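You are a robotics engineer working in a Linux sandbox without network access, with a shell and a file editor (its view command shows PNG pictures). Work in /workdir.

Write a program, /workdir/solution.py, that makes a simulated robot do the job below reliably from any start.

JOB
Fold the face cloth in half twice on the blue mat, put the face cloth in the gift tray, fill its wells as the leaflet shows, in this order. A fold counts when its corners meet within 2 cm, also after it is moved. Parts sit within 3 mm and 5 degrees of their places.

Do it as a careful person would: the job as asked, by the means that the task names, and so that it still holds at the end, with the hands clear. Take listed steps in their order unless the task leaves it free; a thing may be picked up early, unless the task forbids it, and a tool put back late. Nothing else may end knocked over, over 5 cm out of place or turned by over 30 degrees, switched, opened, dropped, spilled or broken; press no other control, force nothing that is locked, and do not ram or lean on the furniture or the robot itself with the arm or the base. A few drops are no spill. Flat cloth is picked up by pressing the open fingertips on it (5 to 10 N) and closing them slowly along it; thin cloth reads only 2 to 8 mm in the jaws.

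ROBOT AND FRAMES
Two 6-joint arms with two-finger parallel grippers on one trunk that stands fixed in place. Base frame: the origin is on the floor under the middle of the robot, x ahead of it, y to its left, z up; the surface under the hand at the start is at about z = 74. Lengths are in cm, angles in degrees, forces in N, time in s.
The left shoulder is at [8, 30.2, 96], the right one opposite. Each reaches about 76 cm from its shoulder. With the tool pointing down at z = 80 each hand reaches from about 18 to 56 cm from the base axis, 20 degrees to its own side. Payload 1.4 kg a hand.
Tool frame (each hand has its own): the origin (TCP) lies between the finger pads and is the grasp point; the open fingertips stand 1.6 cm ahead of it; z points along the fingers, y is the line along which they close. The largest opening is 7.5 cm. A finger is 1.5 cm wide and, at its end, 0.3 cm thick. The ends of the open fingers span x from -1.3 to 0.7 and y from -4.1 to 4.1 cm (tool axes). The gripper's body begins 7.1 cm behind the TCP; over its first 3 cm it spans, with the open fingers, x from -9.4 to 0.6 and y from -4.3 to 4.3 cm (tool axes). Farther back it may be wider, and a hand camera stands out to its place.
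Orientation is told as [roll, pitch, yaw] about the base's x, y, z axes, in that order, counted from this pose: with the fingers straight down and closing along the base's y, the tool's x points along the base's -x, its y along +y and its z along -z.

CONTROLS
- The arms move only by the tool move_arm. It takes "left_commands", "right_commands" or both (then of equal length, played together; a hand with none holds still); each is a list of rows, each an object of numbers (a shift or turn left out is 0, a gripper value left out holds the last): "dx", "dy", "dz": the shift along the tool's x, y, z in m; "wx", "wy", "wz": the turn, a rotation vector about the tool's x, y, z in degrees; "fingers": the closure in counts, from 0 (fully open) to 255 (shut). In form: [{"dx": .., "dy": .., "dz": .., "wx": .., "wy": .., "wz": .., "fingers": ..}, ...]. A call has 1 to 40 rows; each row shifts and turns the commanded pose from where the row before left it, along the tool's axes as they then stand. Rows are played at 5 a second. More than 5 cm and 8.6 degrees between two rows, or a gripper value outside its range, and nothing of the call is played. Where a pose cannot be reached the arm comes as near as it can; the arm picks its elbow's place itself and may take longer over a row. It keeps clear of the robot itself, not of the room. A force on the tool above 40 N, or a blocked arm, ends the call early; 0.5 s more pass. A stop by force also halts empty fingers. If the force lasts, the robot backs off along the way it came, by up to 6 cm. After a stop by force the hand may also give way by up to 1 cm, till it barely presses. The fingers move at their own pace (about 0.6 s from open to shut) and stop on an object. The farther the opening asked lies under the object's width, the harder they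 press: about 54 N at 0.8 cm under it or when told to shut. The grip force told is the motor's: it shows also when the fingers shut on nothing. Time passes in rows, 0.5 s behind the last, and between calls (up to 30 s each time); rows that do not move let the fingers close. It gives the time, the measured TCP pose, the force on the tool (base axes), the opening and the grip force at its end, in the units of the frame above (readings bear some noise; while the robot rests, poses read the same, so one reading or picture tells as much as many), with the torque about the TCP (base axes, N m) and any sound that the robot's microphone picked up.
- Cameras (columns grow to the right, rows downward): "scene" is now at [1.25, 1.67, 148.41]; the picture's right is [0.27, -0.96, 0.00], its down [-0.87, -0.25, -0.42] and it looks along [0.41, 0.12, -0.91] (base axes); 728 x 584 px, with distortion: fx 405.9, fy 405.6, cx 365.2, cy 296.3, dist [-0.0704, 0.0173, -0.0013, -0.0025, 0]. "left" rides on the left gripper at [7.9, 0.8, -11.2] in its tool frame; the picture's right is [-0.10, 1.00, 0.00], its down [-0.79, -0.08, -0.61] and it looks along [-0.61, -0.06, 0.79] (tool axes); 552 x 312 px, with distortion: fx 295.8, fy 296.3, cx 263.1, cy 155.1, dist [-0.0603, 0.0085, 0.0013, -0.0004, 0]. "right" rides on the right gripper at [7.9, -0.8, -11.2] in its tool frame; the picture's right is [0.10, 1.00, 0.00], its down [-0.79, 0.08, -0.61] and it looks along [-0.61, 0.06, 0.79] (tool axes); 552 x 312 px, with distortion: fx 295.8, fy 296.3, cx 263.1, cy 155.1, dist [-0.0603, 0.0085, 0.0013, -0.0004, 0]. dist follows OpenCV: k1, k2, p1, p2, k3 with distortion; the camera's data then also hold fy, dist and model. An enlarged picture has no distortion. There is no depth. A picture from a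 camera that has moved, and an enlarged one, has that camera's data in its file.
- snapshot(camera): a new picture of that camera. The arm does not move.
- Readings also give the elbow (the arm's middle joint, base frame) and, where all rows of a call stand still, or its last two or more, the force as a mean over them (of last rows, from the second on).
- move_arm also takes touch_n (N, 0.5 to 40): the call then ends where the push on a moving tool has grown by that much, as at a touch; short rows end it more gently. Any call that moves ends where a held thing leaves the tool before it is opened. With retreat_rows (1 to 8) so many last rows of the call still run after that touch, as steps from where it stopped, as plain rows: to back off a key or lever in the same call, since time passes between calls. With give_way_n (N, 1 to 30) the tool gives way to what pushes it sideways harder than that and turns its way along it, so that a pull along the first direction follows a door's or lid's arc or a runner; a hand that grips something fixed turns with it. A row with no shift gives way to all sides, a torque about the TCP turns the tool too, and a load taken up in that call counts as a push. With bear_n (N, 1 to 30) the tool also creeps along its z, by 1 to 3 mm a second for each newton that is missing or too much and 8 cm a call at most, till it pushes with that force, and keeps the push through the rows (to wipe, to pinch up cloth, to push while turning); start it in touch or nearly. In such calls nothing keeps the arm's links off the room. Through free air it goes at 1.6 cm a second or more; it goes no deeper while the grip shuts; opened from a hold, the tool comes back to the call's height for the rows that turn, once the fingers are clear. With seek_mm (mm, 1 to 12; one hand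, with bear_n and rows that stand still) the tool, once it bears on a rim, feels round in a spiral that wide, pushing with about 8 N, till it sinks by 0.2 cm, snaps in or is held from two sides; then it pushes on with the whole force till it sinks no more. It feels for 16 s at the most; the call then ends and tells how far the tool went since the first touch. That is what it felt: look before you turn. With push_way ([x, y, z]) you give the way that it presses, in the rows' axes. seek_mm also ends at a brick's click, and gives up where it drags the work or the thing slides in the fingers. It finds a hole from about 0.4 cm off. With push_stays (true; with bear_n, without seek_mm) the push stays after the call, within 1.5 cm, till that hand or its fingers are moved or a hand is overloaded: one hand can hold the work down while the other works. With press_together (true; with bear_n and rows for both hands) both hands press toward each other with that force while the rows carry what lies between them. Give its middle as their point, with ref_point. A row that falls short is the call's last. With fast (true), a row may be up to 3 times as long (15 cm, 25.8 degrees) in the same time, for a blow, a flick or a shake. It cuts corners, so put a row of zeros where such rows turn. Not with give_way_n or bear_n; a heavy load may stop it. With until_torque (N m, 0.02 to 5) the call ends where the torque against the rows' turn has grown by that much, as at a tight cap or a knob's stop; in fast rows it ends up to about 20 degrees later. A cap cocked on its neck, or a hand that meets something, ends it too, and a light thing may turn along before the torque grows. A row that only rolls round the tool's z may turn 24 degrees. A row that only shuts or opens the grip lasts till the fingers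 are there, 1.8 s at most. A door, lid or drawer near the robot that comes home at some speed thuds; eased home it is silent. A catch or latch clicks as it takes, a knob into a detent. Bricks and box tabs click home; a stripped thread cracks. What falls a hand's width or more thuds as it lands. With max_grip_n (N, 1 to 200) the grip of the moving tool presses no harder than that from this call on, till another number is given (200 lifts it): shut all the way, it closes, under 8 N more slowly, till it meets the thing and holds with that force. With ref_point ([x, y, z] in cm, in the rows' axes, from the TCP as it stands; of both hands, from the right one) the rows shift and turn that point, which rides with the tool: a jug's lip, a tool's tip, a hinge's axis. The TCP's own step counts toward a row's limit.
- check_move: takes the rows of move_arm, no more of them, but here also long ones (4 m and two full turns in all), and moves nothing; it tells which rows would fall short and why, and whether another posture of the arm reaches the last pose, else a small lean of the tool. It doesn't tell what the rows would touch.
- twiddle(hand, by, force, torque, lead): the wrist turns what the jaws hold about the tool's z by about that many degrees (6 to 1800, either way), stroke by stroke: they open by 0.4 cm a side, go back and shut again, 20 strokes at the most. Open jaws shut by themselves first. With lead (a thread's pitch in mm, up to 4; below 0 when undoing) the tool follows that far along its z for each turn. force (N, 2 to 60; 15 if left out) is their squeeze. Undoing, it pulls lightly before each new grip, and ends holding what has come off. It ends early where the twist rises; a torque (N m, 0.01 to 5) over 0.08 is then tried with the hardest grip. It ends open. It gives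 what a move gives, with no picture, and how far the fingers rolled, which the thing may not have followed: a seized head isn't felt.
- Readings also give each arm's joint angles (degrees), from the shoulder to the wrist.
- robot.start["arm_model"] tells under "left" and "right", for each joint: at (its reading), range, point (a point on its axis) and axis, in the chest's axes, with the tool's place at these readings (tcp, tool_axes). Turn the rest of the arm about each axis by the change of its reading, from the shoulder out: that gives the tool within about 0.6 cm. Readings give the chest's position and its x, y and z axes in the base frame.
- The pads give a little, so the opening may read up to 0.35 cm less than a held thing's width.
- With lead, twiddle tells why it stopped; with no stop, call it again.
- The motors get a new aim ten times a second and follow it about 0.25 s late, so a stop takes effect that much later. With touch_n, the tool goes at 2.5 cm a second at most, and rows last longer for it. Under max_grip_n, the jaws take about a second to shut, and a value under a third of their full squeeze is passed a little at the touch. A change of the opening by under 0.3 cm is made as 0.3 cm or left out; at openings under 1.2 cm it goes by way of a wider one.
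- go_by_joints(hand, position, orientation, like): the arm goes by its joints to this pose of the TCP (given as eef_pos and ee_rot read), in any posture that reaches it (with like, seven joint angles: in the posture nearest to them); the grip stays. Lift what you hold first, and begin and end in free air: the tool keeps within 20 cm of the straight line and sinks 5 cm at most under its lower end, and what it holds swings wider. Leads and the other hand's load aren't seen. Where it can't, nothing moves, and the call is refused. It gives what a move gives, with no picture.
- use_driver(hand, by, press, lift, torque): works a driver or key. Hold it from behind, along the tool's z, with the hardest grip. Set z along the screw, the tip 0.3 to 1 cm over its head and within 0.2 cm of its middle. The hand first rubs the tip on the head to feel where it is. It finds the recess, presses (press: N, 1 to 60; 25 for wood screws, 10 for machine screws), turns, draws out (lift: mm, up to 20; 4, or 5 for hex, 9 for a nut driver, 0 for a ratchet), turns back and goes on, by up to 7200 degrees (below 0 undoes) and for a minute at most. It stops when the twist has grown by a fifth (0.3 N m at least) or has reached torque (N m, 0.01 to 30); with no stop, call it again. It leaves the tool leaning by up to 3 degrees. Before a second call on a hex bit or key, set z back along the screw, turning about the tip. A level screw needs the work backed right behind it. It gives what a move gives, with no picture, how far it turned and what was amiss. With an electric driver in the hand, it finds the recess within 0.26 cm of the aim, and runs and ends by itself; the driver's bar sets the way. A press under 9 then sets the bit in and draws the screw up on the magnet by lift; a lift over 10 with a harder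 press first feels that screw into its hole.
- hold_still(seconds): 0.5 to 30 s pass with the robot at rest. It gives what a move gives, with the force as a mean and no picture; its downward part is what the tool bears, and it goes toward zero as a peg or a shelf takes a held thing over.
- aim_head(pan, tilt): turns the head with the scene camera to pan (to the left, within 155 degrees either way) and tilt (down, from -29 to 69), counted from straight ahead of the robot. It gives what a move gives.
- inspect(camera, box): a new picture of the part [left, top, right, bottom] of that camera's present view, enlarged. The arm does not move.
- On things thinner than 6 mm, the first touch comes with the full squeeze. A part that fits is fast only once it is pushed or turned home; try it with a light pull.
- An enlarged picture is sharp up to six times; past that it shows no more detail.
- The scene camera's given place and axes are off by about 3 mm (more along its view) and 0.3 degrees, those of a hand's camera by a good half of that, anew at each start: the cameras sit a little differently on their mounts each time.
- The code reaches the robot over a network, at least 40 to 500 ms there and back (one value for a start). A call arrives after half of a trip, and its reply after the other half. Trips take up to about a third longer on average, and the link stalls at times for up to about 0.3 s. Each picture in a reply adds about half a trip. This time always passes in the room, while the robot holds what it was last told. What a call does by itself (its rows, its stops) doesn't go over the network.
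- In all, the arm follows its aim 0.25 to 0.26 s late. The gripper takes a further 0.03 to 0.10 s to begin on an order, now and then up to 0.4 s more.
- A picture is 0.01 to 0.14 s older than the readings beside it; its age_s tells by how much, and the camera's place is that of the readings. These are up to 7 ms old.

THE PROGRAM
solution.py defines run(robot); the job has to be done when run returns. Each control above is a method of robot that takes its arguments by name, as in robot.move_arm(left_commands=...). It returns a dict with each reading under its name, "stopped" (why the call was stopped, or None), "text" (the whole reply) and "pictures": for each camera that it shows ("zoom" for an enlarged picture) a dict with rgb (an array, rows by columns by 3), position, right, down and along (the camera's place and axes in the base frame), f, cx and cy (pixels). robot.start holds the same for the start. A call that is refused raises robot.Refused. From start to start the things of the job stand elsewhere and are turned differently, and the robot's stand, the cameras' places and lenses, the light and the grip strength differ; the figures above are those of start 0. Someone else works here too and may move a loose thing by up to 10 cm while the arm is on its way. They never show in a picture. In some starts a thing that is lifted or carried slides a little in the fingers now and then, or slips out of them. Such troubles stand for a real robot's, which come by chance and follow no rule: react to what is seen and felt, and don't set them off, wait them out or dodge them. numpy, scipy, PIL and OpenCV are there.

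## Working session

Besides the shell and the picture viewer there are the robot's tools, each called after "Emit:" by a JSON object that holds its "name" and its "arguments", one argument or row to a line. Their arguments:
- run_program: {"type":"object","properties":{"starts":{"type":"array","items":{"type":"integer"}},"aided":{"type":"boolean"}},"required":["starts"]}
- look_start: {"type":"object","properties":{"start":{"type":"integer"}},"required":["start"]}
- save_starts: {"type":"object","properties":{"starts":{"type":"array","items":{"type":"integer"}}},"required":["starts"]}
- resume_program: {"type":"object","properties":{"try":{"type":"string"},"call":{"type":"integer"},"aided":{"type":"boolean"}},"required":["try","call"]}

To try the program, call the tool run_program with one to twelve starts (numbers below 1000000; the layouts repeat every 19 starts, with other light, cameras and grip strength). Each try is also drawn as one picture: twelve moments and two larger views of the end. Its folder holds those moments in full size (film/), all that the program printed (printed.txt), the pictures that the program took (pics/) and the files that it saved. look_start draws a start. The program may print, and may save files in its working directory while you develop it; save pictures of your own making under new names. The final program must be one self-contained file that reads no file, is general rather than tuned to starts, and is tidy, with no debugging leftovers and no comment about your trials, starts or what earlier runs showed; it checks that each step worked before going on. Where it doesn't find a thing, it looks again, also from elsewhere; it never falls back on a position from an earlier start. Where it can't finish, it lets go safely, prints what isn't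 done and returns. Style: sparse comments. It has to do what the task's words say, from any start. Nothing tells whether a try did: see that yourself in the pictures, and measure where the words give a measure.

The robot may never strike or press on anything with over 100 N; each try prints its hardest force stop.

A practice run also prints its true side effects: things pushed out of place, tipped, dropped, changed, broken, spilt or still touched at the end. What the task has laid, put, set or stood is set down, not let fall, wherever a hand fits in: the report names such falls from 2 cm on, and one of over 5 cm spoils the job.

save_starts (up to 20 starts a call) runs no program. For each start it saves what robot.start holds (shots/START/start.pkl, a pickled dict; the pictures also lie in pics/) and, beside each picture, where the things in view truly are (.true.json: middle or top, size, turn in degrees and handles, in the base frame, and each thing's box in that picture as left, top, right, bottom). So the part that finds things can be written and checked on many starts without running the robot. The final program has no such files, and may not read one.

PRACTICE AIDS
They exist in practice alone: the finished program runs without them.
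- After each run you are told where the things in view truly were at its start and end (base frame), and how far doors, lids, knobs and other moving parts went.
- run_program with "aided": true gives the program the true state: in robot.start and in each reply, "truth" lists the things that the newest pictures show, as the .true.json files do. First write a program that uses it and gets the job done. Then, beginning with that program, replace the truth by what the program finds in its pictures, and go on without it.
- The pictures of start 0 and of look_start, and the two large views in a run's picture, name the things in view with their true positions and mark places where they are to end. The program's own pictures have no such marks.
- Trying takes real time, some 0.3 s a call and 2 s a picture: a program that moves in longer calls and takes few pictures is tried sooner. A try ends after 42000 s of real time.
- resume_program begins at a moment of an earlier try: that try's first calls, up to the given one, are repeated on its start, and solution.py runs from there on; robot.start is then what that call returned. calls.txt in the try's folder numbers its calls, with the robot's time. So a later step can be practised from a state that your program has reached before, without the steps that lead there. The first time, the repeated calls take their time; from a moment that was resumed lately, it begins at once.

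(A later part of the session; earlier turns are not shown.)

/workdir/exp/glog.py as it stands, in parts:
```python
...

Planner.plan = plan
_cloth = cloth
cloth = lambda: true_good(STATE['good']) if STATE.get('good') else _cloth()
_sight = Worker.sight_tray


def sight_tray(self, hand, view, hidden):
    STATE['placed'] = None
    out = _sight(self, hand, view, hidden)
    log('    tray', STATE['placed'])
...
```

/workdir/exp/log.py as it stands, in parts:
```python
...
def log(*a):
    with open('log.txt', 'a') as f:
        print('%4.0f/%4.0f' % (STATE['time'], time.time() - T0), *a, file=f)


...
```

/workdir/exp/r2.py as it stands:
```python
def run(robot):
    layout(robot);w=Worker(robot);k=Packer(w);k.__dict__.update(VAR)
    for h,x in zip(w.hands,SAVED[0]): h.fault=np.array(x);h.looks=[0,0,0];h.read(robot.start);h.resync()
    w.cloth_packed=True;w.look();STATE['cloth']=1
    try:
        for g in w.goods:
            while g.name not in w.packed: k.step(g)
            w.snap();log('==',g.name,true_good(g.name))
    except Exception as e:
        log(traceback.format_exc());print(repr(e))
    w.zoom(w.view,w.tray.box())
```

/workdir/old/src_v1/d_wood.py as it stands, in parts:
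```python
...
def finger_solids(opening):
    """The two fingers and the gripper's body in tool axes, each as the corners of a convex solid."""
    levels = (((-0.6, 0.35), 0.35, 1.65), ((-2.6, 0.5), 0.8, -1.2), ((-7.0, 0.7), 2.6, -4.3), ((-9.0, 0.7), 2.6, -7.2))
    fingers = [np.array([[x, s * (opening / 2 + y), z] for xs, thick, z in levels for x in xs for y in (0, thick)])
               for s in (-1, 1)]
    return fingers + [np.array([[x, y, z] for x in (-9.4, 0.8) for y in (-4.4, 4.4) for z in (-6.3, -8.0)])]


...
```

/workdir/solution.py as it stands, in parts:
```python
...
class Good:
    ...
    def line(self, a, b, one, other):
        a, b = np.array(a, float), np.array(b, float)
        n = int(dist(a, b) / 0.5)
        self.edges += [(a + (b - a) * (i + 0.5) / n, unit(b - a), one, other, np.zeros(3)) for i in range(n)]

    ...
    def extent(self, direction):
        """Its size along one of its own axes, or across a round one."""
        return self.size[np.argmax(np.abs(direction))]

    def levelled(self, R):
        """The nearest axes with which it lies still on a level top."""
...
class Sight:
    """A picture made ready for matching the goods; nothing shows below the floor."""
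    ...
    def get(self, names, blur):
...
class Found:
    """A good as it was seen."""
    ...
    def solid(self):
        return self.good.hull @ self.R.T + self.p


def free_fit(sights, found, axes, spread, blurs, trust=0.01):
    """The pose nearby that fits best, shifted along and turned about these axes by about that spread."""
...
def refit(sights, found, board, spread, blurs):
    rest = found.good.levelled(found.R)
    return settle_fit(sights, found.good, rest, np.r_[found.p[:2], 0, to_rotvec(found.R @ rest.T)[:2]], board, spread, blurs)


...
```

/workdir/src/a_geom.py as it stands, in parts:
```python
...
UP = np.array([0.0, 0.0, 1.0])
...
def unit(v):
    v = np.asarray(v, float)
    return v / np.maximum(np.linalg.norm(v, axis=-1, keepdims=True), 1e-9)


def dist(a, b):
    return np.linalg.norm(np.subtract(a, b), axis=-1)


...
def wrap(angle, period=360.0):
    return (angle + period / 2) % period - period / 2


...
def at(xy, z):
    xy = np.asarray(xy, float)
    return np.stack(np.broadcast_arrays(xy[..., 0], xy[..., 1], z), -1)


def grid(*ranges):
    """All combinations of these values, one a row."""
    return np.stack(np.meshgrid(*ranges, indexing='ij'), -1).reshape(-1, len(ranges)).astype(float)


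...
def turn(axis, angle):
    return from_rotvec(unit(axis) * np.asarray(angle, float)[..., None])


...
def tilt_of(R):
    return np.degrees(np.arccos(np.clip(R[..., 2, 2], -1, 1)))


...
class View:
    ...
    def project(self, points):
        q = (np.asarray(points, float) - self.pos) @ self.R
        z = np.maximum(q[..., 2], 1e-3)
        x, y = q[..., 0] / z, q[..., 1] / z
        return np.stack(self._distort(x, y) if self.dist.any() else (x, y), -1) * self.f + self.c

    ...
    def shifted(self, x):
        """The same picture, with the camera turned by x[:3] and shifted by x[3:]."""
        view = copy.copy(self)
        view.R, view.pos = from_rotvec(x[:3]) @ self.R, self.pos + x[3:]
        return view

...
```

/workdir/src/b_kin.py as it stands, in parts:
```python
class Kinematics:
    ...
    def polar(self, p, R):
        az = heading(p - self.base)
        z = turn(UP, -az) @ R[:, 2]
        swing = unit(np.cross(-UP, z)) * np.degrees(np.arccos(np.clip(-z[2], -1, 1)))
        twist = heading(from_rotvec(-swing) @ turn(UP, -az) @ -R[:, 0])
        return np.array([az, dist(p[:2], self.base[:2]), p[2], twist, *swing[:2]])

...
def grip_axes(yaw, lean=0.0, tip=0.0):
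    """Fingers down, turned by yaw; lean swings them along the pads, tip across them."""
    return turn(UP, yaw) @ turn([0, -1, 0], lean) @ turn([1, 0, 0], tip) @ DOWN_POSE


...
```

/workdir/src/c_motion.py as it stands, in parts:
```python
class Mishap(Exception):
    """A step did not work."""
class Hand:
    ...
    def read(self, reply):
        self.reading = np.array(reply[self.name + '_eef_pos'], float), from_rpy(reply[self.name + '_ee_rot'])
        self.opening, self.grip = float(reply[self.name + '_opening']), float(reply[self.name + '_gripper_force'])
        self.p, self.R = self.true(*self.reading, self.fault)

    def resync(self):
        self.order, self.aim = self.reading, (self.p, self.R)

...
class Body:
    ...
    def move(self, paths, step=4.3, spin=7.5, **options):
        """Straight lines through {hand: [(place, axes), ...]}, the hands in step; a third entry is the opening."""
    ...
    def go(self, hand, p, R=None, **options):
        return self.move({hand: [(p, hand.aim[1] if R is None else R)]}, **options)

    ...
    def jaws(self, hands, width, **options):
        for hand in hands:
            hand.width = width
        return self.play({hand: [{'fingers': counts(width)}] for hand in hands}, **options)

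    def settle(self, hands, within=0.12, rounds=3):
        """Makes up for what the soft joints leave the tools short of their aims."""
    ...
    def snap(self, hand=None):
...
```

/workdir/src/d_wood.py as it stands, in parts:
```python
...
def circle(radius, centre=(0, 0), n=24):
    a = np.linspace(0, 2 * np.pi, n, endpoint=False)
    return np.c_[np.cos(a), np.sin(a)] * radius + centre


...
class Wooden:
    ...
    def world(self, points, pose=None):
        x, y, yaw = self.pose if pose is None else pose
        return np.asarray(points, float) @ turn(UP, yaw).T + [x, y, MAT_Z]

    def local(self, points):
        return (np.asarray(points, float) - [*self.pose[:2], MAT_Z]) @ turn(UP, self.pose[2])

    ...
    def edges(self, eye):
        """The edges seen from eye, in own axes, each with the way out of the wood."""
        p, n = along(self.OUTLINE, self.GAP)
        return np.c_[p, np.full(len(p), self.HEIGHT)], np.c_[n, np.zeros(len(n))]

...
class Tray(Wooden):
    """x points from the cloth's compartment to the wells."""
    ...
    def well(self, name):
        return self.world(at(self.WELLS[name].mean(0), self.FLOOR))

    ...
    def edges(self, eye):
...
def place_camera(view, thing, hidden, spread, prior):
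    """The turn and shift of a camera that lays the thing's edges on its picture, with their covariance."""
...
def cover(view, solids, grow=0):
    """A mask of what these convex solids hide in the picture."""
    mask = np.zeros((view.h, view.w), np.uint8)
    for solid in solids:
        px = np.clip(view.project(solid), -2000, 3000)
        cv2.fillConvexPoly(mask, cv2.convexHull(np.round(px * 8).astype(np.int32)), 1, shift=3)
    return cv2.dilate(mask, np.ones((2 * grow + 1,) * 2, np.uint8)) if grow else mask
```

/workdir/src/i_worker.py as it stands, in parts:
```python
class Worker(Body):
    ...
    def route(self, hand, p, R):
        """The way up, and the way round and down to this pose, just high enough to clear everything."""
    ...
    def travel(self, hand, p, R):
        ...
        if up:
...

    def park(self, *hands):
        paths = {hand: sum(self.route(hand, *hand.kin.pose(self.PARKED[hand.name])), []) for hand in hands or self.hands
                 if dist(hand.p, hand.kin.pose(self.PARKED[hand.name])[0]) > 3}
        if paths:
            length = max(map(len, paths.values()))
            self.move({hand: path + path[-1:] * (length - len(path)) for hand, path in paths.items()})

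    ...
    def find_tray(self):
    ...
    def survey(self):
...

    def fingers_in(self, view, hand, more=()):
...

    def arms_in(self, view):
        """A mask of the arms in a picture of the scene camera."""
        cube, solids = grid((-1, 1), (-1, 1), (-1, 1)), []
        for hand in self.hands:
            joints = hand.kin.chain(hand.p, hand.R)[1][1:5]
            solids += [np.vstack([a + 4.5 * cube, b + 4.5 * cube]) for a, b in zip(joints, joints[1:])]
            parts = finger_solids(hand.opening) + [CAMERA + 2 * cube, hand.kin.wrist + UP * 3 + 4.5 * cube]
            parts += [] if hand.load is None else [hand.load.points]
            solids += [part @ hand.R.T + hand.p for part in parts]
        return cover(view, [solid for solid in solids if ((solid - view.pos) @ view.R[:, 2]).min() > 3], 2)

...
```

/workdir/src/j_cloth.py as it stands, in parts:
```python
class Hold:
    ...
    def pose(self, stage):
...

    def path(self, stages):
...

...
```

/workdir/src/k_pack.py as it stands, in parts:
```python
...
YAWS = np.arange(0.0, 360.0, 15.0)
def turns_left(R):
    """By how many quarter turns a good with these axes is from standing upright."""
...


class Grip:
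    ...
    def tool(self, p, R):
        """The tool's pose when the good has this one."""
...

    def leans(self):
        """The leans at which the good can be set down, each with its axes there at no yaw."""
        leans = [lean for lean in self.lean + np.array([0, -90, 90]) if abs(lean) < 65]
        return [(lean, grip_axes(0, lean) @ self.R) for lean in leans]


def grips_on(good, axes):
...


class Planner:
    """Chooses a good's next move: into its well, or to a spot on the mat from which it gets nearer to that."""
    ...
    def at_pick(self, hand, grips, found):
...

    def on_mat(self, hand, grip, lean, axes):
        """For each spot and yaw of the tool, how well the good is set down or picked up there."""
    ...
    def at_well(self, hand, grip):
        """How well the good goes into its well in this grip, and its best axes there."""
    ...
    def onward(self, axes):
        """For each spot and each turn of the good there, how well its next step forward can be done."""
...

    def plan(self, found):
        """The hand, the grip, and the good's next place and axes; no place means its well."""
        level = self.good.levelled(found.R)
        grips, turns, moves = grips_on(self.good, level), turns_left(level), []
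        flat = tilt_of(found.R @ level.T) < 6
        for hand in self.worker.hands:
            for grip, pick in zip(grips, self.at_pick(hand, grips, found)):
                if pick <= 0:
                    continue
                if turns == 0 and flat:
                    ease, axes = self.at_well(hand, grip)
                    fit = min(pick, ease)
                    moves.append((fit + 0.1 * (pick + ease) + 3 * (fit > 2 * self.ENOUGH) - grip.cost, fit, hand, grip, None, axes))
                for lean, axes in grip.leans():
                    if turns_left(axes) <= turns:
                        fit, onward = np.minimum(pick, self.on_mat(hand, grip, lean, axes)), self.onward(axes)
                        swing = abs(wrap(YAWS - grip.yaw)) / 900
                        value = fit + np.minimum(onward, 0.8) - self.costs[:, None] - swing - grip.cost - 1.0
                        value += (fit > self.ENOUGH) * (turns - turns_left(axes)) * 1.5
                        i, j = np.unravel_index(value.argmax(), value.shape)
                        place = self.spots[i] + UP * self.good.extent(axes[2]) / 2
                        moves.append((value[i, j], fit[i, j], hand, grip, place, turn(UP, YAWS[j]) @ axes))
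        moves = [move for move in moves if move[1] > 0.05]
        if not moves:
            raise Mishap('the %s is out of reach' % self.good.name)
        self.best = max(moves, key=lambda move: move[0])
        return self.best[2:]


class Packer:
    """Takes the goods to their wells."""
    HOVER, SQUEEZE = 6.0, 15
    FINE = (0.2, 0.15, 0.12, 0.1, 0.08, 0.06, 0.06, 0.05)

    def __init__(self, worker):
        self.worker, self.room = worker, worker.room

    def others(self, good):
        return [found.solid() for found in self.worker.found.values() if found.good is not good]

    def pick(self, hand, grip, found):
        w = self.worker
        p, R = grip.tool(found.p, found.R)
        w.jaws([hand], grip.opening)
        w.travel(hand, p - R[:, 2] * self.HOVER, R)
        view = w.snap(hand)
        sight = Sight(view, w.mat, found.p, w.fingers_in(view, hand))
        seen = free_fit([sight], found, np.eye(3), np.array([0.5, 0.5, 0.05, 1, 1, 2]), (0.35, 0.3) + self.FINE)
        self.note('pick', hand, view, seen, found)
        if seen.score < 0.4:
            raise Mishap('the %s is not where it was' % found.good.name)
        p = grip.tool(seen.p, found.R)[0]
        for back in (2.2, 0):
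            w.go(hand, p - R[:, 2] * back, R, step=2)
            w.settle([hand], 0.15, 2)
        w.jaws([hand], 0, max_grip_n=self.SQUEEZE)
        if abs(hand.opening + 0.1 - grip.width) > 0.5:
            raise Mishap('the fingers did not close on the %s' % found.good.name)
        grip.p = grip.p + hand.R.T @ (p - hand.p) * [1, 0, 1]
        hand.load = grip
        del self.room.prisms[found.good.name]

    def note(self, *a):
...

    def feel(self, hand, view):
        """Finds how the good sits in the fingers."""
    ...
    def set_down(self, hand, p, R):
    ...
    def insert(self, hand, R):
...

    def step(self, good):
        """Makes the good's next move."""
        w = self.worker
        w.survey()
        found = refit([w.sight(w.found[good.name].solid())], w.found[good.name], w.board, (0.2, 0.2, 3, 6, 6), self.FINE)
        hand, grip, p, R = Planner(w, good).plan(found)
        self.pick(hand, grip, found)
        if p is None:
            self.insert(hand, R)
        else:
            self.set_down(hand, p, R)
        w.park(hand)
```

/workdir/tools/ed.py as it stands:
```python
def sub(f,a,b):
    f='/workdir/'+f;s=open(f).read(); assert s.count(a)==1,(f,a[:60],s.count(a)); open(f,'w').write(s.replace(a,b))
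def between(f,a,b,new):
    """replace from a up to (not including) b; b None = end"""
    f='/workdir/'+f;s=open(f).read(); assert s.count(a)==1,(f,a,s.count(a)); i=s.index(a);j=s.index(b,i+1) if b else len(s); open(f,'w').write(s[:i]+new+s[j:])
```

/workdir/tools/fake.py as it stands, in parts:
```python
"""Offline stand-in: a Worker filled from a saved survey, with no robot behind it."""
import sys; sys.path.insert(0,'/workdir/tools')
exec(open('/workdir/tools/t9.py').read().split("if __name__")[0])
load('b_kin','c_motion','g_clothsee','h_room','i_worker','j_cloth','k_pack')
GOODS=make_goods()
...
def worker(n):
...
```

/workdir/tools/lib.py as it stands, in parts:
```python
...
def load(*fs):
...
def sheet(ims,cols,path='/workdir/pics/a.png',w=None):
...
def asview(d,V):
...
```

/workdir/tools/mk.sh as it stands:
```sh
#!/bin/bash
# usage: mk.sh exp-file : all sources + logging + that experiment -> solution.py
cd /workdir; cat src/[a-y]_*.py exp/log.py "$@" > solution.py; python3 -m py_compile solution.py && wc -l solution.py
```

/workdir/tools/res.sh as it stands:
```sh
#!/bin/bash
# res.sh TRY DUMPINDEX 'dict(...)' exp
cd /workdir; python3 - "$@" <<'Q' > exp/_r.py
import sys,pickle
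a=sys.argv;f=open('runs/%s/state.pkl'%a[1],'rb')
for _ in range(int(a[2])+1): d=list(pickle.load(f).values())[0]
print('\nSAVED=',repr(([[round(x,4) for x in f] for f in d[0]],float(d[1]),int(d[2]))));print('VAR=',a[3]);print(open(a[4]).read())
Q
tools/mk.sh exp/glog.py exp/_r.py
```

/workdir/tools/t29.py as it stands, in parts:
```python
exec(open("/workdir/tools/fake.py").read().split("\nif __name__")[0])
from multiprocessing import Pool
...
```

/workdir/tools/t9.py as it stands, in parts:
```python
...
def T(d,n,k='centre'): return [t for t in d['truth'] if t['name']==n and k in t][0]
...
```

View /workdir/pics/a.png

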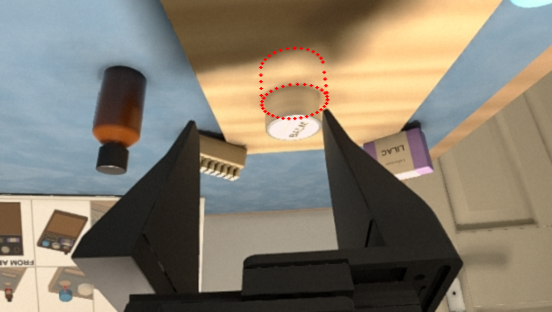

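```bash
cd /workdir; python3 - <<'P'
import sys;sys.path.insert(0,'/workdir/tools')
from ed import *
K='src/k_pack.py'
sub(K,"return [(lean, grip_axes(0, lean) @ self.R) for lean in leans]","return [(lean, self.good.levelled(grip_axes(0, lean) @ self.R)) for lean in leans]")
between(K,"    def plan(self, found):","class Packer",'''    def moves(self, hand, grip, pick, direct):
        """Where the good can go in this grip: value, fit, hand, grip, place and axes; no place means its well."""
        turns = turns_left(grip.leans()[0][1])
        if direct and turns == 0:
            ease, axes = self.at_well(hand, grip)
            fit = min(pick, ease)
            yield fit + 0.1 * (pick + ease) + 3 * (fit > 2 * self.ENOUGH) - grip.cost, fit, hand, grip, None, axes
        for lean, axes in grip.leans():
            if turns_left(axes) <= turns:
                fit = np.minimum(pick, self.on_mat(hand, grip, lean, axes))
                value = fit + np.minimum(self.onward(axes), 0.8) - self.costs[:, None] - abs(wrap(YAWS - grip.yaw)) / 900 - grip.cost - 1
                value += (fit > self.ENOUGH) * (turns - turns_left(axes)) * 1.5
                i, j = np.unravel_index(value.argmax(), value.shape)
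                yield value[i, j], fit[i, j], hand, grip, self.spots[i] + UP * self.good.extent(axes[2]) / 2, turn(UP, YAWS[j]) @ axes

    def choose(self, moves):
        moves = [move for move in moves if move[1] > 0.05]
        if not moves:
            raise Mishap('the %s is out of reach' % self.good.name)
        self.best = max(moves, key=lambda move: move[0])
        return self.best[2:]

    def plan(self, found):
        level = self.good.levelled(found.R)
        grips, flat = grips_on(self.good, level), tilt_of(found.R @ level.T) < 6
        return self.choose(move for hand in self.worker.hands for grip, pick in zip(grips, self.at_pick(hand, grips, found))
                           if pick > 0 for move in self.moves(hand, grip, pick, flat))


''')
between(K,"        view = w.snap(hand)\n        sight = Sight(view, w.mat, found.p","        w.jaws([hand], 0, max",'''        seen = found
        for back, reach, blurs in ((3.5, 0.5, (0.35, 0.3)), (1.8, 0.2, ())):
            view, before = w.snap(hand), seen
            sight = Sight(view, w.mat, found.p, w.fingers_in(view, hand))
            seen = free_fit([sight], before, np.eye(3), np.array([reach, reach, 0.05, 1, 1, 2]), blurs + self.FINE)
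            self.note('pick', hand, view, seen, before)
            if seen.score < 0.5 or dist(seen.p, before.p) > 3 * reach:
                raise Mishap('the %s is not where it was' % found.good.name)
            p = grip.tool(seen.p, found.R)[0]
            w.go(hand, p - R[:, 2] * back, R, step=2)
            w.settle([hand], 0.15, 1)
        w.go(hand, p, step=1)
        w.settle([hand], 0.15, 2)
''')
sub(K,"        hand.load = grip\n","        hand.load, self.origin = grip, (hand.p, hand.R)\n")
sub(K,"        self.worker, self.room = worker, worker.room\n\n    def others","        self.worker, self.room, self.origin = worker, worker.room, None\n\n    def others")
between(K,"    def step(self, good):",None,'''    def step(self, good, direct):
        """Makes the good's next move."""
        w = self.worker
        hand = next((hand for hand in w.hands if hand.load), None)
        if hand:
            w.find_tray()
            planner = Planner(w, good)
            _, _, p, R = planner.choose(planner.moves(hand, hand.load, 1.0, direct))
        else:
            w.survey()
            found = refit([w.sight(w.found[good.name].solid())], w.found[good.name], w.board, (0.2, 0.2, 3, 6, 6), self.FINE)
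            hand, grip, p, R = Planner(w, good).plan(found)
            self.pick(hand, grip, found)
        if p is None:
            self.insert(hand, R)
        else:
            self.set_down(hand, p, R)
        w.park(hand)

    def back_off(self):
        """Gets the hands out of the way after a mishap; a good that is still held goes back over where it was taken."""
        w = self.worker
        for hand in w.hands:
            hand.resync()
            if hand.load and hand.opening > hand.load.width - 0.6:
                w.go(hand, hand.p + UP * 3)
                w.travel(hand, at(self.origin[0], max(hand.p[2], self.origin[0][2] + 4)), self.origin[1])
            elif not w.parked(hand):
                hand.load = None
                w.jaws([hand], min(7.5, hand.opening + 1.5), may_stop=True)
                w.go(hand, hand.p - unit(hand.R[:, 2] - UP) * self.HOVER, step=2, may_stop=True)
                w.park(hand)

    def pack(self, good):
        mishaps = 0
        for _ in range(14):
            try:
                self.step(good, mishaps % 3 < 2)
            except Mishap as mishap:
                print('%s; trying again' % mishap)
                mishaps += 1
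                self.back_off()
            if good.name in self.worker.packed:
                return
        raise Mishap('the %s could not be got into its well' % good.name)
''')
I='src/i_worker.py'
between(I,"    def park(self","        if paths:",'''    def parked(self, hand):
        return dist(hand.p, hand.kin.pose(self.PARKED[hand.name])[0]) < 3

    def park(self, *hands):
        paths = {hand: sum(self.route(hand, *hand.kin.pose(self.PARKED[hand.name])), [])
                 for hand in hands or self.hands if not self.parked(hand)}
''')
sub('exp/r2.py',"while g.name not in w.packed: k.step(g)","k.pack(g)")
sub('exp/glog.py',"Planner.plan = plan\n","""Planner.plan = plan
_print = print


def print(*a):
    log('PRINT', *a)
    _print(*a)

""")
P
tools/res.sh 019_start1 2 'dict()' exp/r2.py
```

```text
2039 solution.py
```

Emit:
{"name": "resume_program", "arguments": {
  "try": "019_start1",
  "call": 110,
  "aided": true
}}

```text
start 1: the program crashed; ended at 245 s after 8 calls; force stops 0; side effects: none; picture: runs/021_start1/film.png
truly, at the start (base frame, cm): face cloth middle [34.3, 17.5, 76.2], its own corners [[35.4, 25.1, 74.8], [28.9, 17.5, 74.3], [34.0, 3.3, 74.3], [42.2, 24.9, 74.4]], 33% lying open; blue mat top [52.2, 22.0, 74.0], turned 90.0 degrees; gift tray top [28.3, -13.9, 74.5], turned 93.0 degrees; gift tray middle [34.8, -13.6, 75.4], turned -87.0 degrees; bath oil bottle middle [30.9, 39.8, 77.8], turned 45.0 degrees; balm tin middle [29.3, 50.2, 76.3], turned 160.0 degrees; bath fizzer middle [21.6, 63.4, 76.5], turned 139.0 degrees; lilac soap middle [44.6, 64.3, 77.2], turned 126.0 degrees; nail brush middle [42.6, 43.8, 76.4], turned 56.0 degrees; goods board middle [33.0, 55.0, 74.4], turned -90.0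 degrees
truly, at the end (base frame, cm): face cloth middle [28.4, -12.7, 75.8], its own corners [[22.6, -19.2, 76.5], [22.7, -19.4, 74.8], [23.6, -20.4, 75.4], [22.3, -20.6, 75.9]], 27% lying open; blue mat top [52.2, 22.0, 74.0], turned 90.0 degrees; gift tray top [28.3, -13.9, 74.5], turned 93.0 degrees; gift tray middle [34.8, -13.6, 75.4], turned -87.0 degrees; bath oil bottle middle [30.9, 39.8, 77.8], turned 45.0 degrees; balm tin middle [29.3, 50.2, 76.3], turned 160.0 degrees; bath fizzer middle [21.6, 63.4, 76.5], turned 139.0 degrees; lilac soap middle [44.6, 64.3, 77.2], turned 126.0 degrees; nail brush middle [42.6, 43.8, 76.4], turned 56.0 degrees; goods board middle [33.0, 55.0, 74.4], turned -90.0 degrees; teal t-shirt middle [37.2, -79.0, 76.2], its own corners (two of the hem, then the upper outer ends) [[32.1, -81.3, 74.3], [37.6, -78.4, 74.2], [40.4, -85.2, 74.1], [32.8, -67.5, 74.1]], the middle of its top edge [41.7, -75.5, 74.2], 22% lying open
Traceback (most recent call last):
  File "solution.py", line 2034, in run
    k.pack(g)
    ~~~~~~^^^
  File "solution.py", line 1862, in pack
    self.step(good, mishaps % 3 < 2)
    ~~~~~~~~~^^^^^^^^^^^^^^^^^^^^^^^
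  File "solution.py", line 1836, in step
    hand, grip, p, R = Planner(w, good).plan(found)
                       ~~~~~~~~~~~~~~~~~~~~~^^^^^^^
  File "solution.py", line 1987, in plan
    log('PLAN', found.good.name, found.p, 'tilt %.0f s%.2f' % (tilt_of(found.R), found.score), true_good(found.good.name), '->', out[0].name, 'yaw %.0f lean %d w%.1f fit %.1f' % (out[1].yaw, out[1].lean, out[1].width, self.best[1]), out[2])
    ~~~^^^^^^^^^^^^^^^^^^^^^^^^^^^^^^^^^^^^^^^^^^^^^^^^^^^^^^^^^^^^^^^^^^^^^^^^^^^^^^^^^^^^^^^^^^^^^^^^^^^^^^^^^^^^^^^^^^^^^^^^^^^^^^^^^^^^^^^^^^^^^^^^^^^^^^^^^^^^^^^^^^^^^^^^^^^^^^^^^^^^^^^^^^^^^^^^^^^^^^^^^^^^^^^^^^^^^^^^^^^^^^^^^^^^^^^^^
  File "solution.py", line 1881, in log
    print('%4.0f/%4.0f' % (STATE['time'], time.time() - T0), *a, file=f)
    ~~~~~^^^^^^^^^^^^^^^^^^^^^^^^^^^^^^^^^^^^^^^^^^^^^^^^^^^^^^^^^^^^^^^
TypeError: print() got an unexpected keyword argument 'file'

During handling of the above exception, another exception occurred:

Traceback (most recent call last):
  File "solution.py", line 2037, in run
    log(traceback.format_exc());print(repr(e))
    ~~~^^^^^^^^^^^^^^^^^^^^^^^^
  File "solution.py", line 1881, in log
    print('%4.0f/%4.0f' % (STATE['time'], time.time() - T0), *a, file=f)
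    ~~~~~^^^^^^^^^^^^^^^^^^^^^^^^^^^^^^^^^^^^^^^^^^^^^^^^^^^^^^^^^^^^^^^
TypeError: print() got an unexpected keyword argument 'file'
```

```bash
cd /workdir; python3 - <<'P'
import sys;sys.path.insert(0,'/workdir/tools')
from ed import *
sub('exp/glog.py',"""def print(*a):
    log('PRINT', *a)
    _print(*a)""","""def print(*a, **k):
    if not k:
        log('PRINT', *a)
    _print(*a, **k)""")
P
tools/res.sh 019_start1 2 'dict()' exp/r2.py; python3 -m pyflakes solution.py 2>/dev/null | head
```

```text
2040 solution.py
```

Emit:
{"name": "resume_program", "arguments": {
  "try": "019_start1",
  "call": 110,
  "aided": true
}}

```text
start 1: the program ran to its end; ended at 433 s after 132 calls; force stops 0; side effects: gift tin is still touched; picture: runs/022_start1/film.png
truly, at the start (base frame, cm): face cloth middle [34.3, 17.5, 76.2], its own corners [[35.4, 25.1, 74.8], [28.9, 17.5, 74.3], [34.0, 3.3, 74.3], [42.2, 24.9, 74.4]], 33% lying open; blue mat top [52.2, 22.0, 74.0], turned 90.0 degrees; gift tray top [28.3, -13.9, 74.5], turned 93.0 degrees; gift tray middle [34.8, -13.6, 75.4], turned -87.0 degrees; bath oil bottle middle [30.9, 39.8, 77.8], turned 45.0 degrees; balm tin middle [29.3, 50.2, 76.3], turned 160.0 degrees; bath fizzer middle [21.6, 63.4, 76.5], turned 139.0 degrees; lilac soap middle [44.6, 64.3, 77.2], turned 126.0 degrees; nail brush middle [42.6, 43.8, 76.4], turned 56.0 degrees; goods board middle [33.0, 55.0, 74.4], turned -90.0 degrees
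truly, at the end (base frame, cm): face cloth middle [28.4, -12.7, 75.8], its own corners [[22.6, -19.2, 76.5], [22.7, -19.4, 74.8], [23.6, -20.4, 75.4], [22.3, -20.6, 75.9]], 27% lying open; blue mat top [52.2, 22.0, 74.0], turned 90.0 degrees; gift tray top [28.3, -13.9, 74.5], turned 93.0 degrees; gift tray middle [34.8, -13.6, 75.4], turned -87.0 degrees; bath oil bottle middle [30.9, 39.8, 77.8], turned 45.0 degrees; balm tin middle [31.7, 8.7, 82.3], turned -173.0 degrees; bath fizzer middle [21.6, 63.4, 76.5], turned 139.0 degrees; lilac soap middle [44.6, 64.3, 77.2], turned 126.0 degrees; nail brush middle [42.6, 43.8, 76.4], turned 56.0 degrees; gift set leaflet middle [72.4, 12.9, 87.3], turned -107.0 degrees; goods board middle [33.0, 55.0, 74.4], turned -90.0 degrees
the tin is not where it was; trying again
the tray is not where it was; trying again
the tray is not where it was; trying again
the tray is not to be seen; trying again
the tray is not to be seen; trying again
the tray is not to be seen; trying again
the tray is not to be seen; trying again
the tray is not to be seen; trying again
the tray is not to be seen; trying again
the tray is not to be seen; trying again
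the tray is not to be seen; trying again
the tray is not where it was; trying again
Mishap('the tin could not be got into its well')
```

```bash
cd /workdir; cut -c1-170 runs/022_start1/log.txt | head -44; cat > tools/g.py <<'P'
import sys;sys.path.insert(0,'/workdir/tools')
from lib import *
fs=sorted(glob.glob('/workdir/runs/%s/g*.png'%sys.argv[1]))
fs=[f for f in fs if int(os.path.basename(f)[1:4]) in eval(sys.argv[2])]
print([os.path.basename(f) for f in fs])
sheet([Image.open(f) for f in fs],int(os.environ.get('C',3)),w=int(os.environ.get('W',460)))
P
python3 tools/g.py 022_start1 'range(8)'
```

```text
 230/  54 PLAN tin [29.5 49.8 76.3] tilt 0 s1.36 [29.3 50.2 76.3] t0 y160.0 -> left yaw 0 lean 30 w4.6 fit 0.7 None
 249/  62    1r  l[-0.8 62.5 98.6] e[0 0 0] Fz0 o6.37 [29.3 50.2 76.3] t0 y160.0
 253/  71    18r  l[25.7 49.8 82.5] e[-1  1 -1] Fz-1 o6.37 [29.8 50.4 76.3] t0 y160.0
 253/  73     pick d[13 23 -1] r[0 2 6] s0.41 [34.6 52.5 76.3] t0 y159.0
 253/  73 PRINT the tin is not where it was; trying again
 255/  77    1r  l[25.7 49.8 82.5] e[0 0 0] Fz-2 o7.47 [36.5 53.3 76.3] t0 y159.0
 257/  80    3r  l[24.2 49.8 88.4] e[1 0 1] Fz-2 o7.47 [36.5 53.3 76.3] t0 y159.0
 260/  89    15r  l[-0.8 62.4 98.9] e[ 1  1 -1] Fz-1 o7.47 [36.5 53.3 76.3] t0 y159.0
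 260/ 112 PLAN tin [36.7 52.9 76.3] tilt 0 s1.36 [36.5 53.3 76.3] t0 y159.0 -> left yaw 0 lean 30 w4.6 fit 0.7 None
 270/ 123    1r  l[-0.8 62.4 98.9] e[ 1  1 -1] Fz-2 o6.37 [36.5 53.3 76.3] t0 y159.0
 275/ 131    18r  l[33.  52.9 82.4] e[ 0  0 -2] Fz2 o6.37 [36.5 53.3 76.3] t0 y159.0
 275/ 133     pick d[ 2  0 -1] r[2 2 1] s1.10 [36.5 53.3 76.3] t0 y159.0
 277/ 136    2r  l[34.3 52.8 80.3] e[-2 -2  0] Fz1 o6.37 [36.5 53.3 76.3] t0 y159.0
 278/ 139    1r  l[34.7 53.1 80.4] e[2 2 1] Fz0 o6.37 [36.5 53.3 76.3] t0 y159.0
 278/ 141     pick d[ 1 -1  0] r[ 0  1 -2] s1.01 [36.5 53.3 76.3] t0 y159.0
 279/ 145    1r  l[35.4 53.  78.7] e[ 0  1 -2] Fz2 o6.37 [36.5 53.3 76.3] t0 y159.0
 280/ 147    1r  l[35.5 52.9 78.8] e[ 1  0 -1] Fz-1 o6.37 [36.5 53.3 76.3] t0 y159.0
 282/ 150    2r  l[36.3 52.8 77.5] e[ 0 -1  2] Fz1 o6.37 [36.5 53.3 76.3] t0 y159.0
 282/ 152    1r  l[36.4 52.9 77.3] e[1 0 0] Fz1 o6.37 [36.5 53.3 76.3] t0 y159.0
 285/ 158    1r max_grip_n  l[36.4 53.  77.2] e[ 1  1 -1] Fz-0 o4.48 [36.5 53.4 76.3] t0 y159.0
 286/ 162    2r  l[36.7 53.2 84. ] e[ 2  2 -2] Fz-3 o4.48 [36.8 53.6 83. ] t0 y159.0
 293/ 183    31r  l[ 47.6 -12.6  80.8] e[3 1 5] Fz-0 o4.48 [ 47.6 -12.4  79.6] t1 y128.0 WELL[1 4]
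 293/ 185     feel d[0 0 1] r[0 3 0] s0.98 [ 47.6 -12.3  79.5] t1 y128.0 WELL[1 5]
 293/ 185     tray None
 293/ 185 PRINT the tray is not where it was; trying again
 295/ 189    1r  l[ 47.6 -12.5  83.1] e[ 0  0 -7] Fz-4 o4.48 [ 47.6 -12.3  81.8] t1 y128.0 WELL[1 5]
 296/ 193    1r  l[ 46.5 -11.5  83.7] e[0 0 1] Fz-1 o4.48 [ 46.6 -11.3  82.5] t1 y128.0 WELL[-8 15]
 303/ 211    30r  l[35.6 52.9 83.1] e[-8 -1  0] Fz0 o4.48 [35.6 53.4 82.1] t0 y159.0
 309/ 234    18r  l[34.8  8.6 77.9] e[-2  0  0] Fz1 o4.48 [34.9  9.1 77. ] t2 y-172.0
 309/ 236     feel d[-1 -1  0] r[0 0 0] s0.87 [34.9  9.1 77. ] t2 y-172.0
 311/ 242    2r  l[34.8  8.7 76.7] e[ 0  0 -1] Fz2 o4.48 [34.9  9.1 75.8] t2 y-172.0
 313/ 248    6r bear_n  l[34.9  8.7 76.2] e[0 0 0] Fz6 o4.48 [35.   9.2 75.4] t0 y-172.0
 315/ 254    1r  l[34.8  8.7 76.3] e[ 0 -1  1] Fz-0 o6.38 [35.   9.2 75.4] t0 y-172.0
 316/ 257    3r  l[33.2  7.8 81.7] e[-1  0 -3] Fz-2 o6.38 [35.   9.2 75.4] t0 y-172.0
 322/ 270    24r  l[-1.4 62.1 98.6] e[-5 -2 -4] Fz-3 o6.38 [35.   9.2 75.4] t0 y-172.0
 322/ 285 PLAN tin [35.2  8.8 75.4] tilt 0 s1.35 [35.   9.2 75.4] t0 y-172.0 -> right yaw 30 lean 10 w4.6 fit 0.9 None
 329/ 295    1r  r[ 25.6 -43.6  98.2] e[1 1 0] Fz-1 o6.37 [35.   9.2 75.4] t0 y-172.0
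 334/ 306    20r  r[33.7  8.  83.1] e[-3 -1  5] Fz0 o6.37 [35.   9.2 75.4] t0 y-172.0
 334/ 308     pick d[3 3 0] r[0 0 0] s1.11 [35.   9.2 75.4] t0 y-172.0
 336/ 312    2r  r[34.1  8.7 80.8] e[-5  0  6] Fz1 o6.37 [35.   9.2 75.4] t0 y-172.0
 337/ 315    1r  r[34.6  8.6 80.2] e[0 0 0] Fz1 o6.37 [35.   9.2 75.4] t0 y-172.0
 337/ 317     pick d[1 0 0] r[ 0 -1  3] s1.10 [35.   9.2 75.4] t0 y-172.0
 339/ 321    1r  r[34.9  8.8 78.5] e[-1  0  0] Fz1 o6.37 [35.   9.2 75.4] t0 y-172.0
 340/ 324    2r  r[35.3  9.  76.7] e[ 1  0 -1] Fz1 o6.37 [35.   9.2 75.4] t0 y-172.0
['g001_pick_tin.png', 'g002_pick_tin.png', 'g003_pick_tin.png', 'g004_feel_tin.png', 'g005_feel_tin.png', 'g006_pick_tin.png', 'g007_pick_tin.png']
```

View /workdir/pics/a.png

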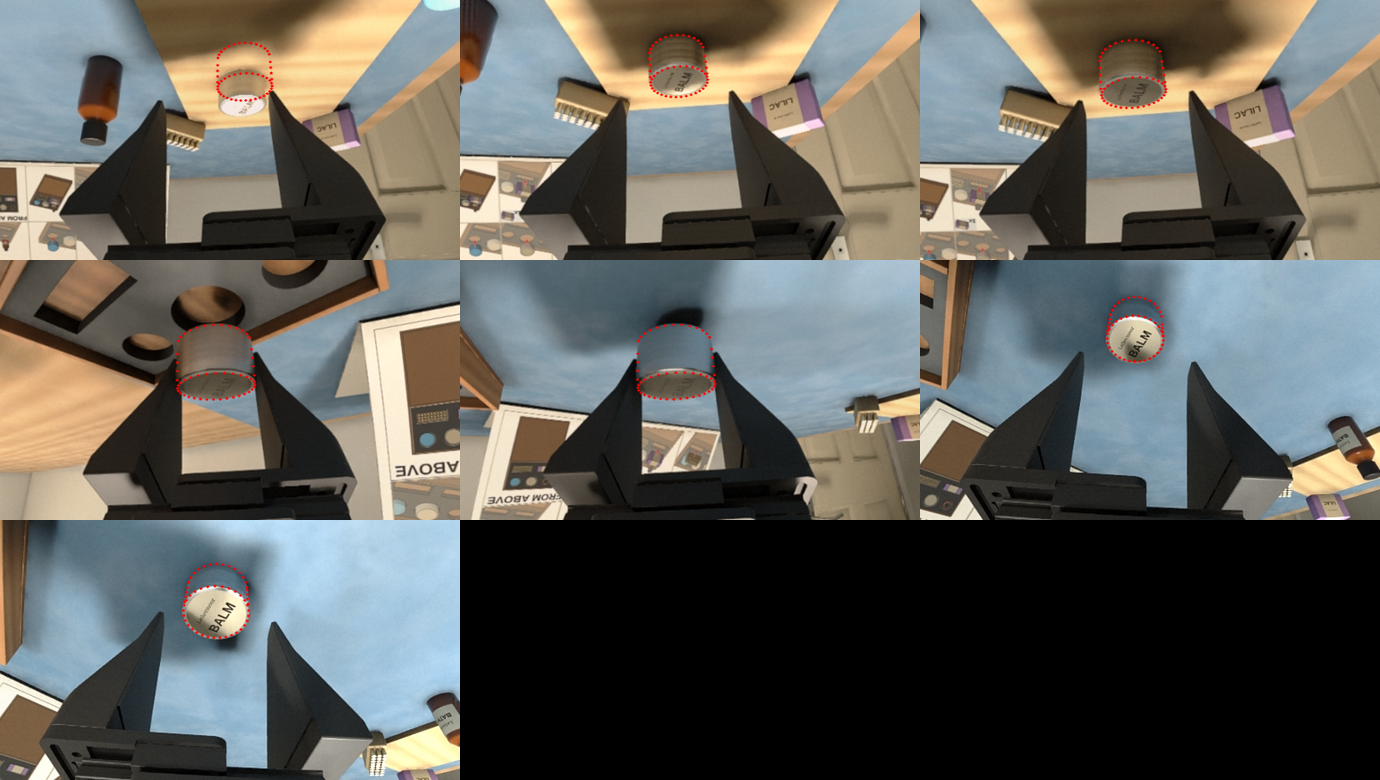

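```bash
cd /workdir; python3 - <<'P'
import sys;sys.path.insert(0,'/workdir/tools')
from ed import *
sub('src/d_wood.py','''        px = np.clip(view.project(solid), -2000, 3000)
        cv2.fillConvexPoly(mask, cv2.convexHull(np.round(px * 8).astype(np.int32)), 1, shift=3)
''','''        depth = (solid - view.pos) @ view.R[:, 2] - 3
        front, behind = solid[depth > 0], solid[depth <= 0]
        share = depth[depth > 0, None] / (depth[depth > 0, None] - depth[depth <= 0])
        cut = front[:, None] + (behind - front[:, None]) * share[..., None]
        if len(front):
            px = view.project(np.vstack([front, cut.reshape(-1, 3)]))
            cv2.fillConvexPoly(mask, cv2.convexHull(np.round(px * 8).astype(np.int32)), 1, shift=3)
''')
sub('src/i_worker.py',"cover(view, [solid for solid in solids if ((solid - view.pos) @ view.R[:, 2]).min() > 3], 2)","cover(view, solids, 2)")
K='src/k_pack.py'
sub(K,'''                w.travel(hand, at(self.origin[0], max(hand.p[2], self.origin[0][2] + 4)), self.origin[1])
''','''                w.travel(hand, *hand.kin.pose(np.r_[self.ASIDE[hand.name], hand.kin.polar(hand.p, hand.R)[3:]]))
''')
sub(K,"a good that is still held goes back over where it was taken.","a good that is still held goes aside, out of the tray's sight line.")
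sub(K,"        hand.load, self.origin = grip, (hand.p, hand.R)\n","        hand.load = grip\n")
sub(K,"self.worker, self.room, self.origin = worker, worker.room, None","self.worker, self.room = worker, worker.room")
sub(K,"    HOVER, SQUEEZE = 6.0, 15\n","    HOVER, SQUEEZE = 6.0, 15\n    ASIDE = {'left': (15, 30, 88.5), 'right': (-25, 30, 88.5)}\n")
P
cat > tools/t30.py <<'P'
exec(open("/workdir/tools/fake.py").read().split("\nif __name__")[0])
G={g.name:g for g in GOODS};ims=[]
for f in sorted(glob.glob('/workdir/runs/%s/g*feel.pkl'%sys.argv[1])):
    d=pickle.load(open(f,'rb'));v=asview(d['view'],View);T=Tray(d['tray']);held=Found(G[d['name']],*d['seen'])
    if dist(held.p,T.well(d['name']))>7: continue
    hid=cover(v,[s@d['R'].T+d['p'] for s in finger_solids(d['o'])]+[held.solid(),T.world(grid((-14.7,1.7),(-8.2,8.2),(.5,4.)))],5)
    o=place_camera(v,T,hid,2.5,np.array([2.]*3+[.7]*3));print(f[-14:],o and (o[0],(10*np.sqrt(np.diag(o[1]))).round(1),o[2],round(o[3],2)))
    im=v.rgb.copy();im[hid>0]//=2;u=v.shifted(o[0]) if o else v
    for q in u.project(T.world(T.edges(T.local(u.pos))[0])): cv2.circle(im,tuple(np.round(q*8).astype(int)),8,(0,255,0),-1,cv2.LINE_AA,3)
    ims.append(im)
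sheet(ims[:6],3,w=460)
P
python3 tools/t30.py 022_start1
```

```text
/g004_feel.pkl (array([-0.4, -0.4, -0.4, -0.1,  0.3, -0.2]), array([2.6, 3.3, 3.2, 1. , 1.2, 0.8]), np.int64(75), np.float64(0.57))
/g008_feel.pkl (array([ 0.3, -0. ,  0.3, -0.1, -0.3, -0.1]), array([2.6, 3.5, 1.8, 0.9, 1.1, 0.7]), np.int64(77), np.float64(0.61))Traceback (most recent call last):
  File "/workdir/tools/t30.py", line 9, in <module>
    for q in u.project(T.world(T.edges(T.local(u.pos))[0])): cv2.circle(im,tuple(np.round(q*8).astype(int)),8,(0,255,0),-1,cv2.LINE_AA,3)
                                                             ~~~~~~~~~~^^^^^^^^^^^^^^^^^^^^^^^^^^^^^^^^^^^^^^^^^^^^^^^^^^^^^^^^^^^^^^^^^^
cv2.error: OpenCV(4.12.0) :-1: error: (-5:Bad argument) in function 'circle'
> Overload resolution failed:
>  - Can't parse 'center'. Sequence item with index 1 has a wrong type
>  - Can't parse 'center'. Sequence item with index 1 has a wrong type
```

View /workdir/pics/a.png

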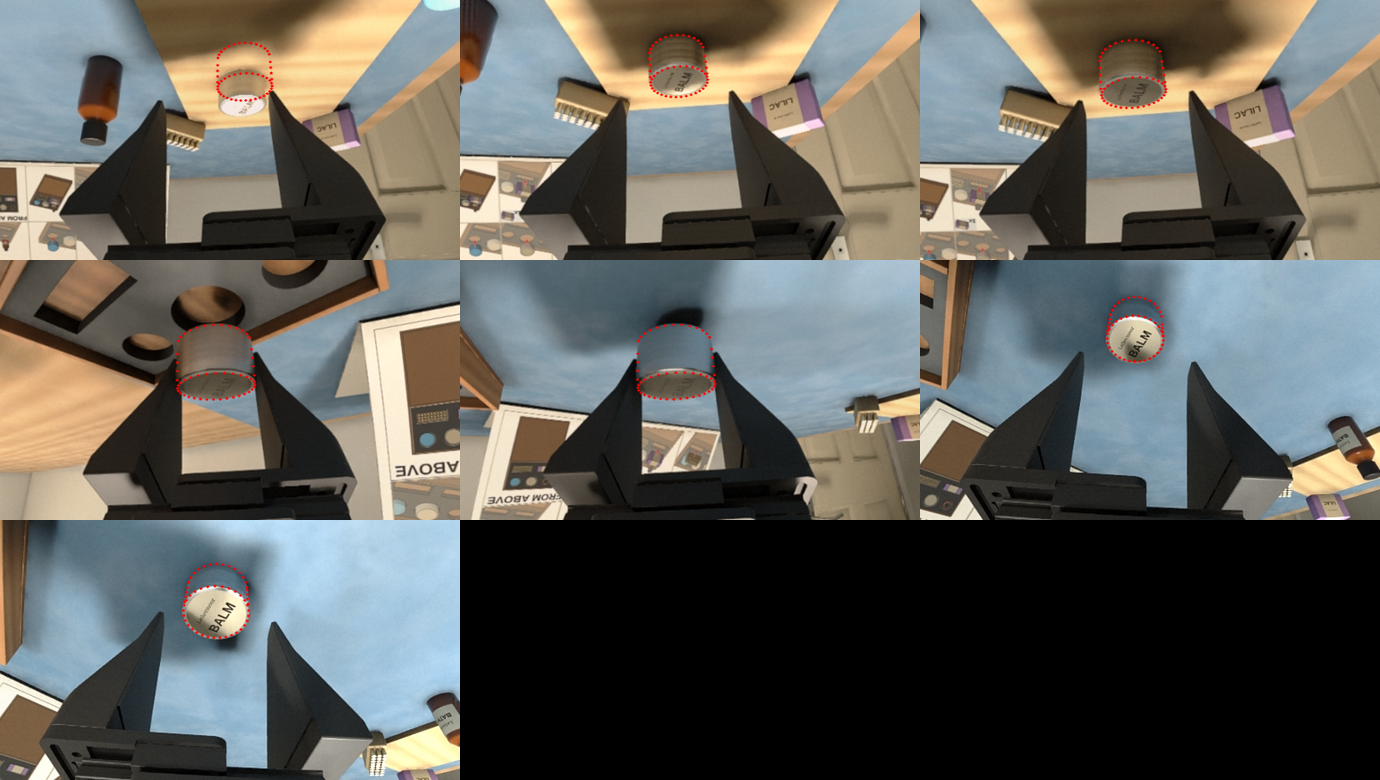

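```bash
cd /workdir; sed -i 's/for q in u.project(T.world(T.edges(T.local(u.pos))\[0\])):/for q in u.project(T.world(T.edges(T.local(u.pos))[0])).clip(-99,999):/; s/sheet(ims\[:6\],3,w=460)/sheet(ims[:6],2,w=600)/' tools/t30.py; python3 tools/t30.py 022_start1 >/dev/null && echo ok
```

```text
ok
```

View /workdir/pics/a.png

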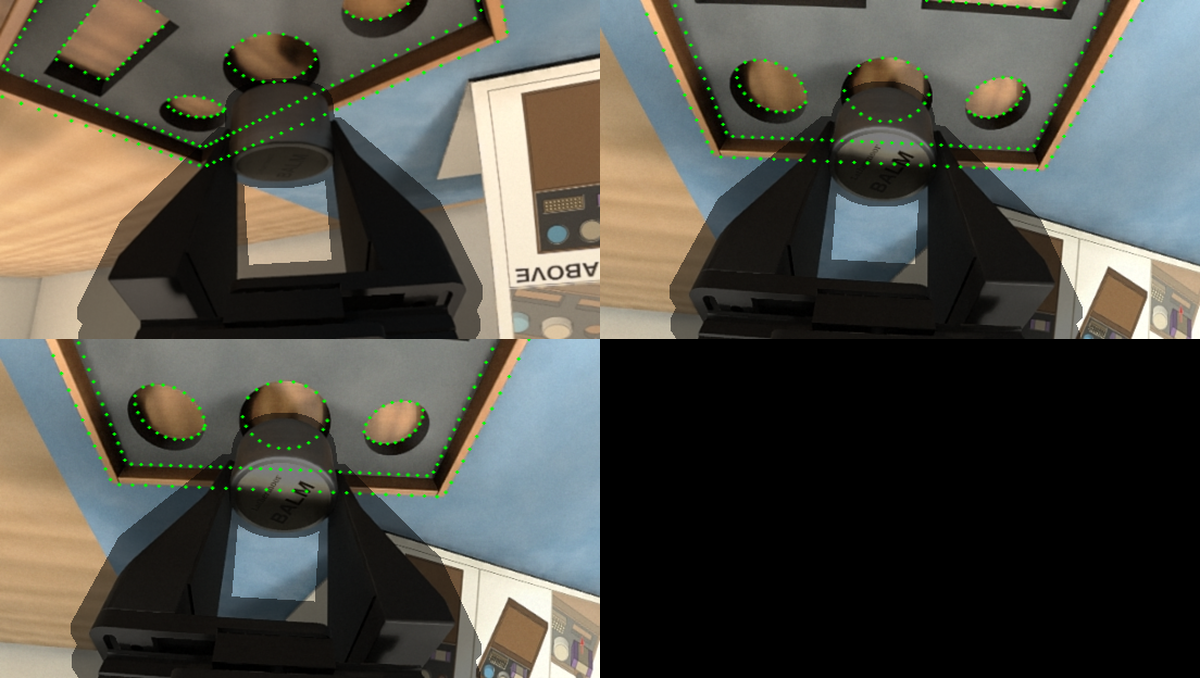

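```bash
cd /workdir; cat > tools/t31.py <<'P'
exec(open("/workdir/tools/fake.py").read().split("\nif __name__")[0])
d=pickle.load(open(sorted(glob.glob('/workdir/runs/022_start1/g*feel.pkl'))[2],'rb'));v=asview(d['view'],View)
im=(255*(v.rgb[:170,20:500]/255.)**.6).astype('u1')
sheet([cv2.resize(im,None,fx=3,fy=3,interpolation=cv2.INTER_CUBIC)],1)
P
python3 tools/t31.py
```

```text
(no output)
```

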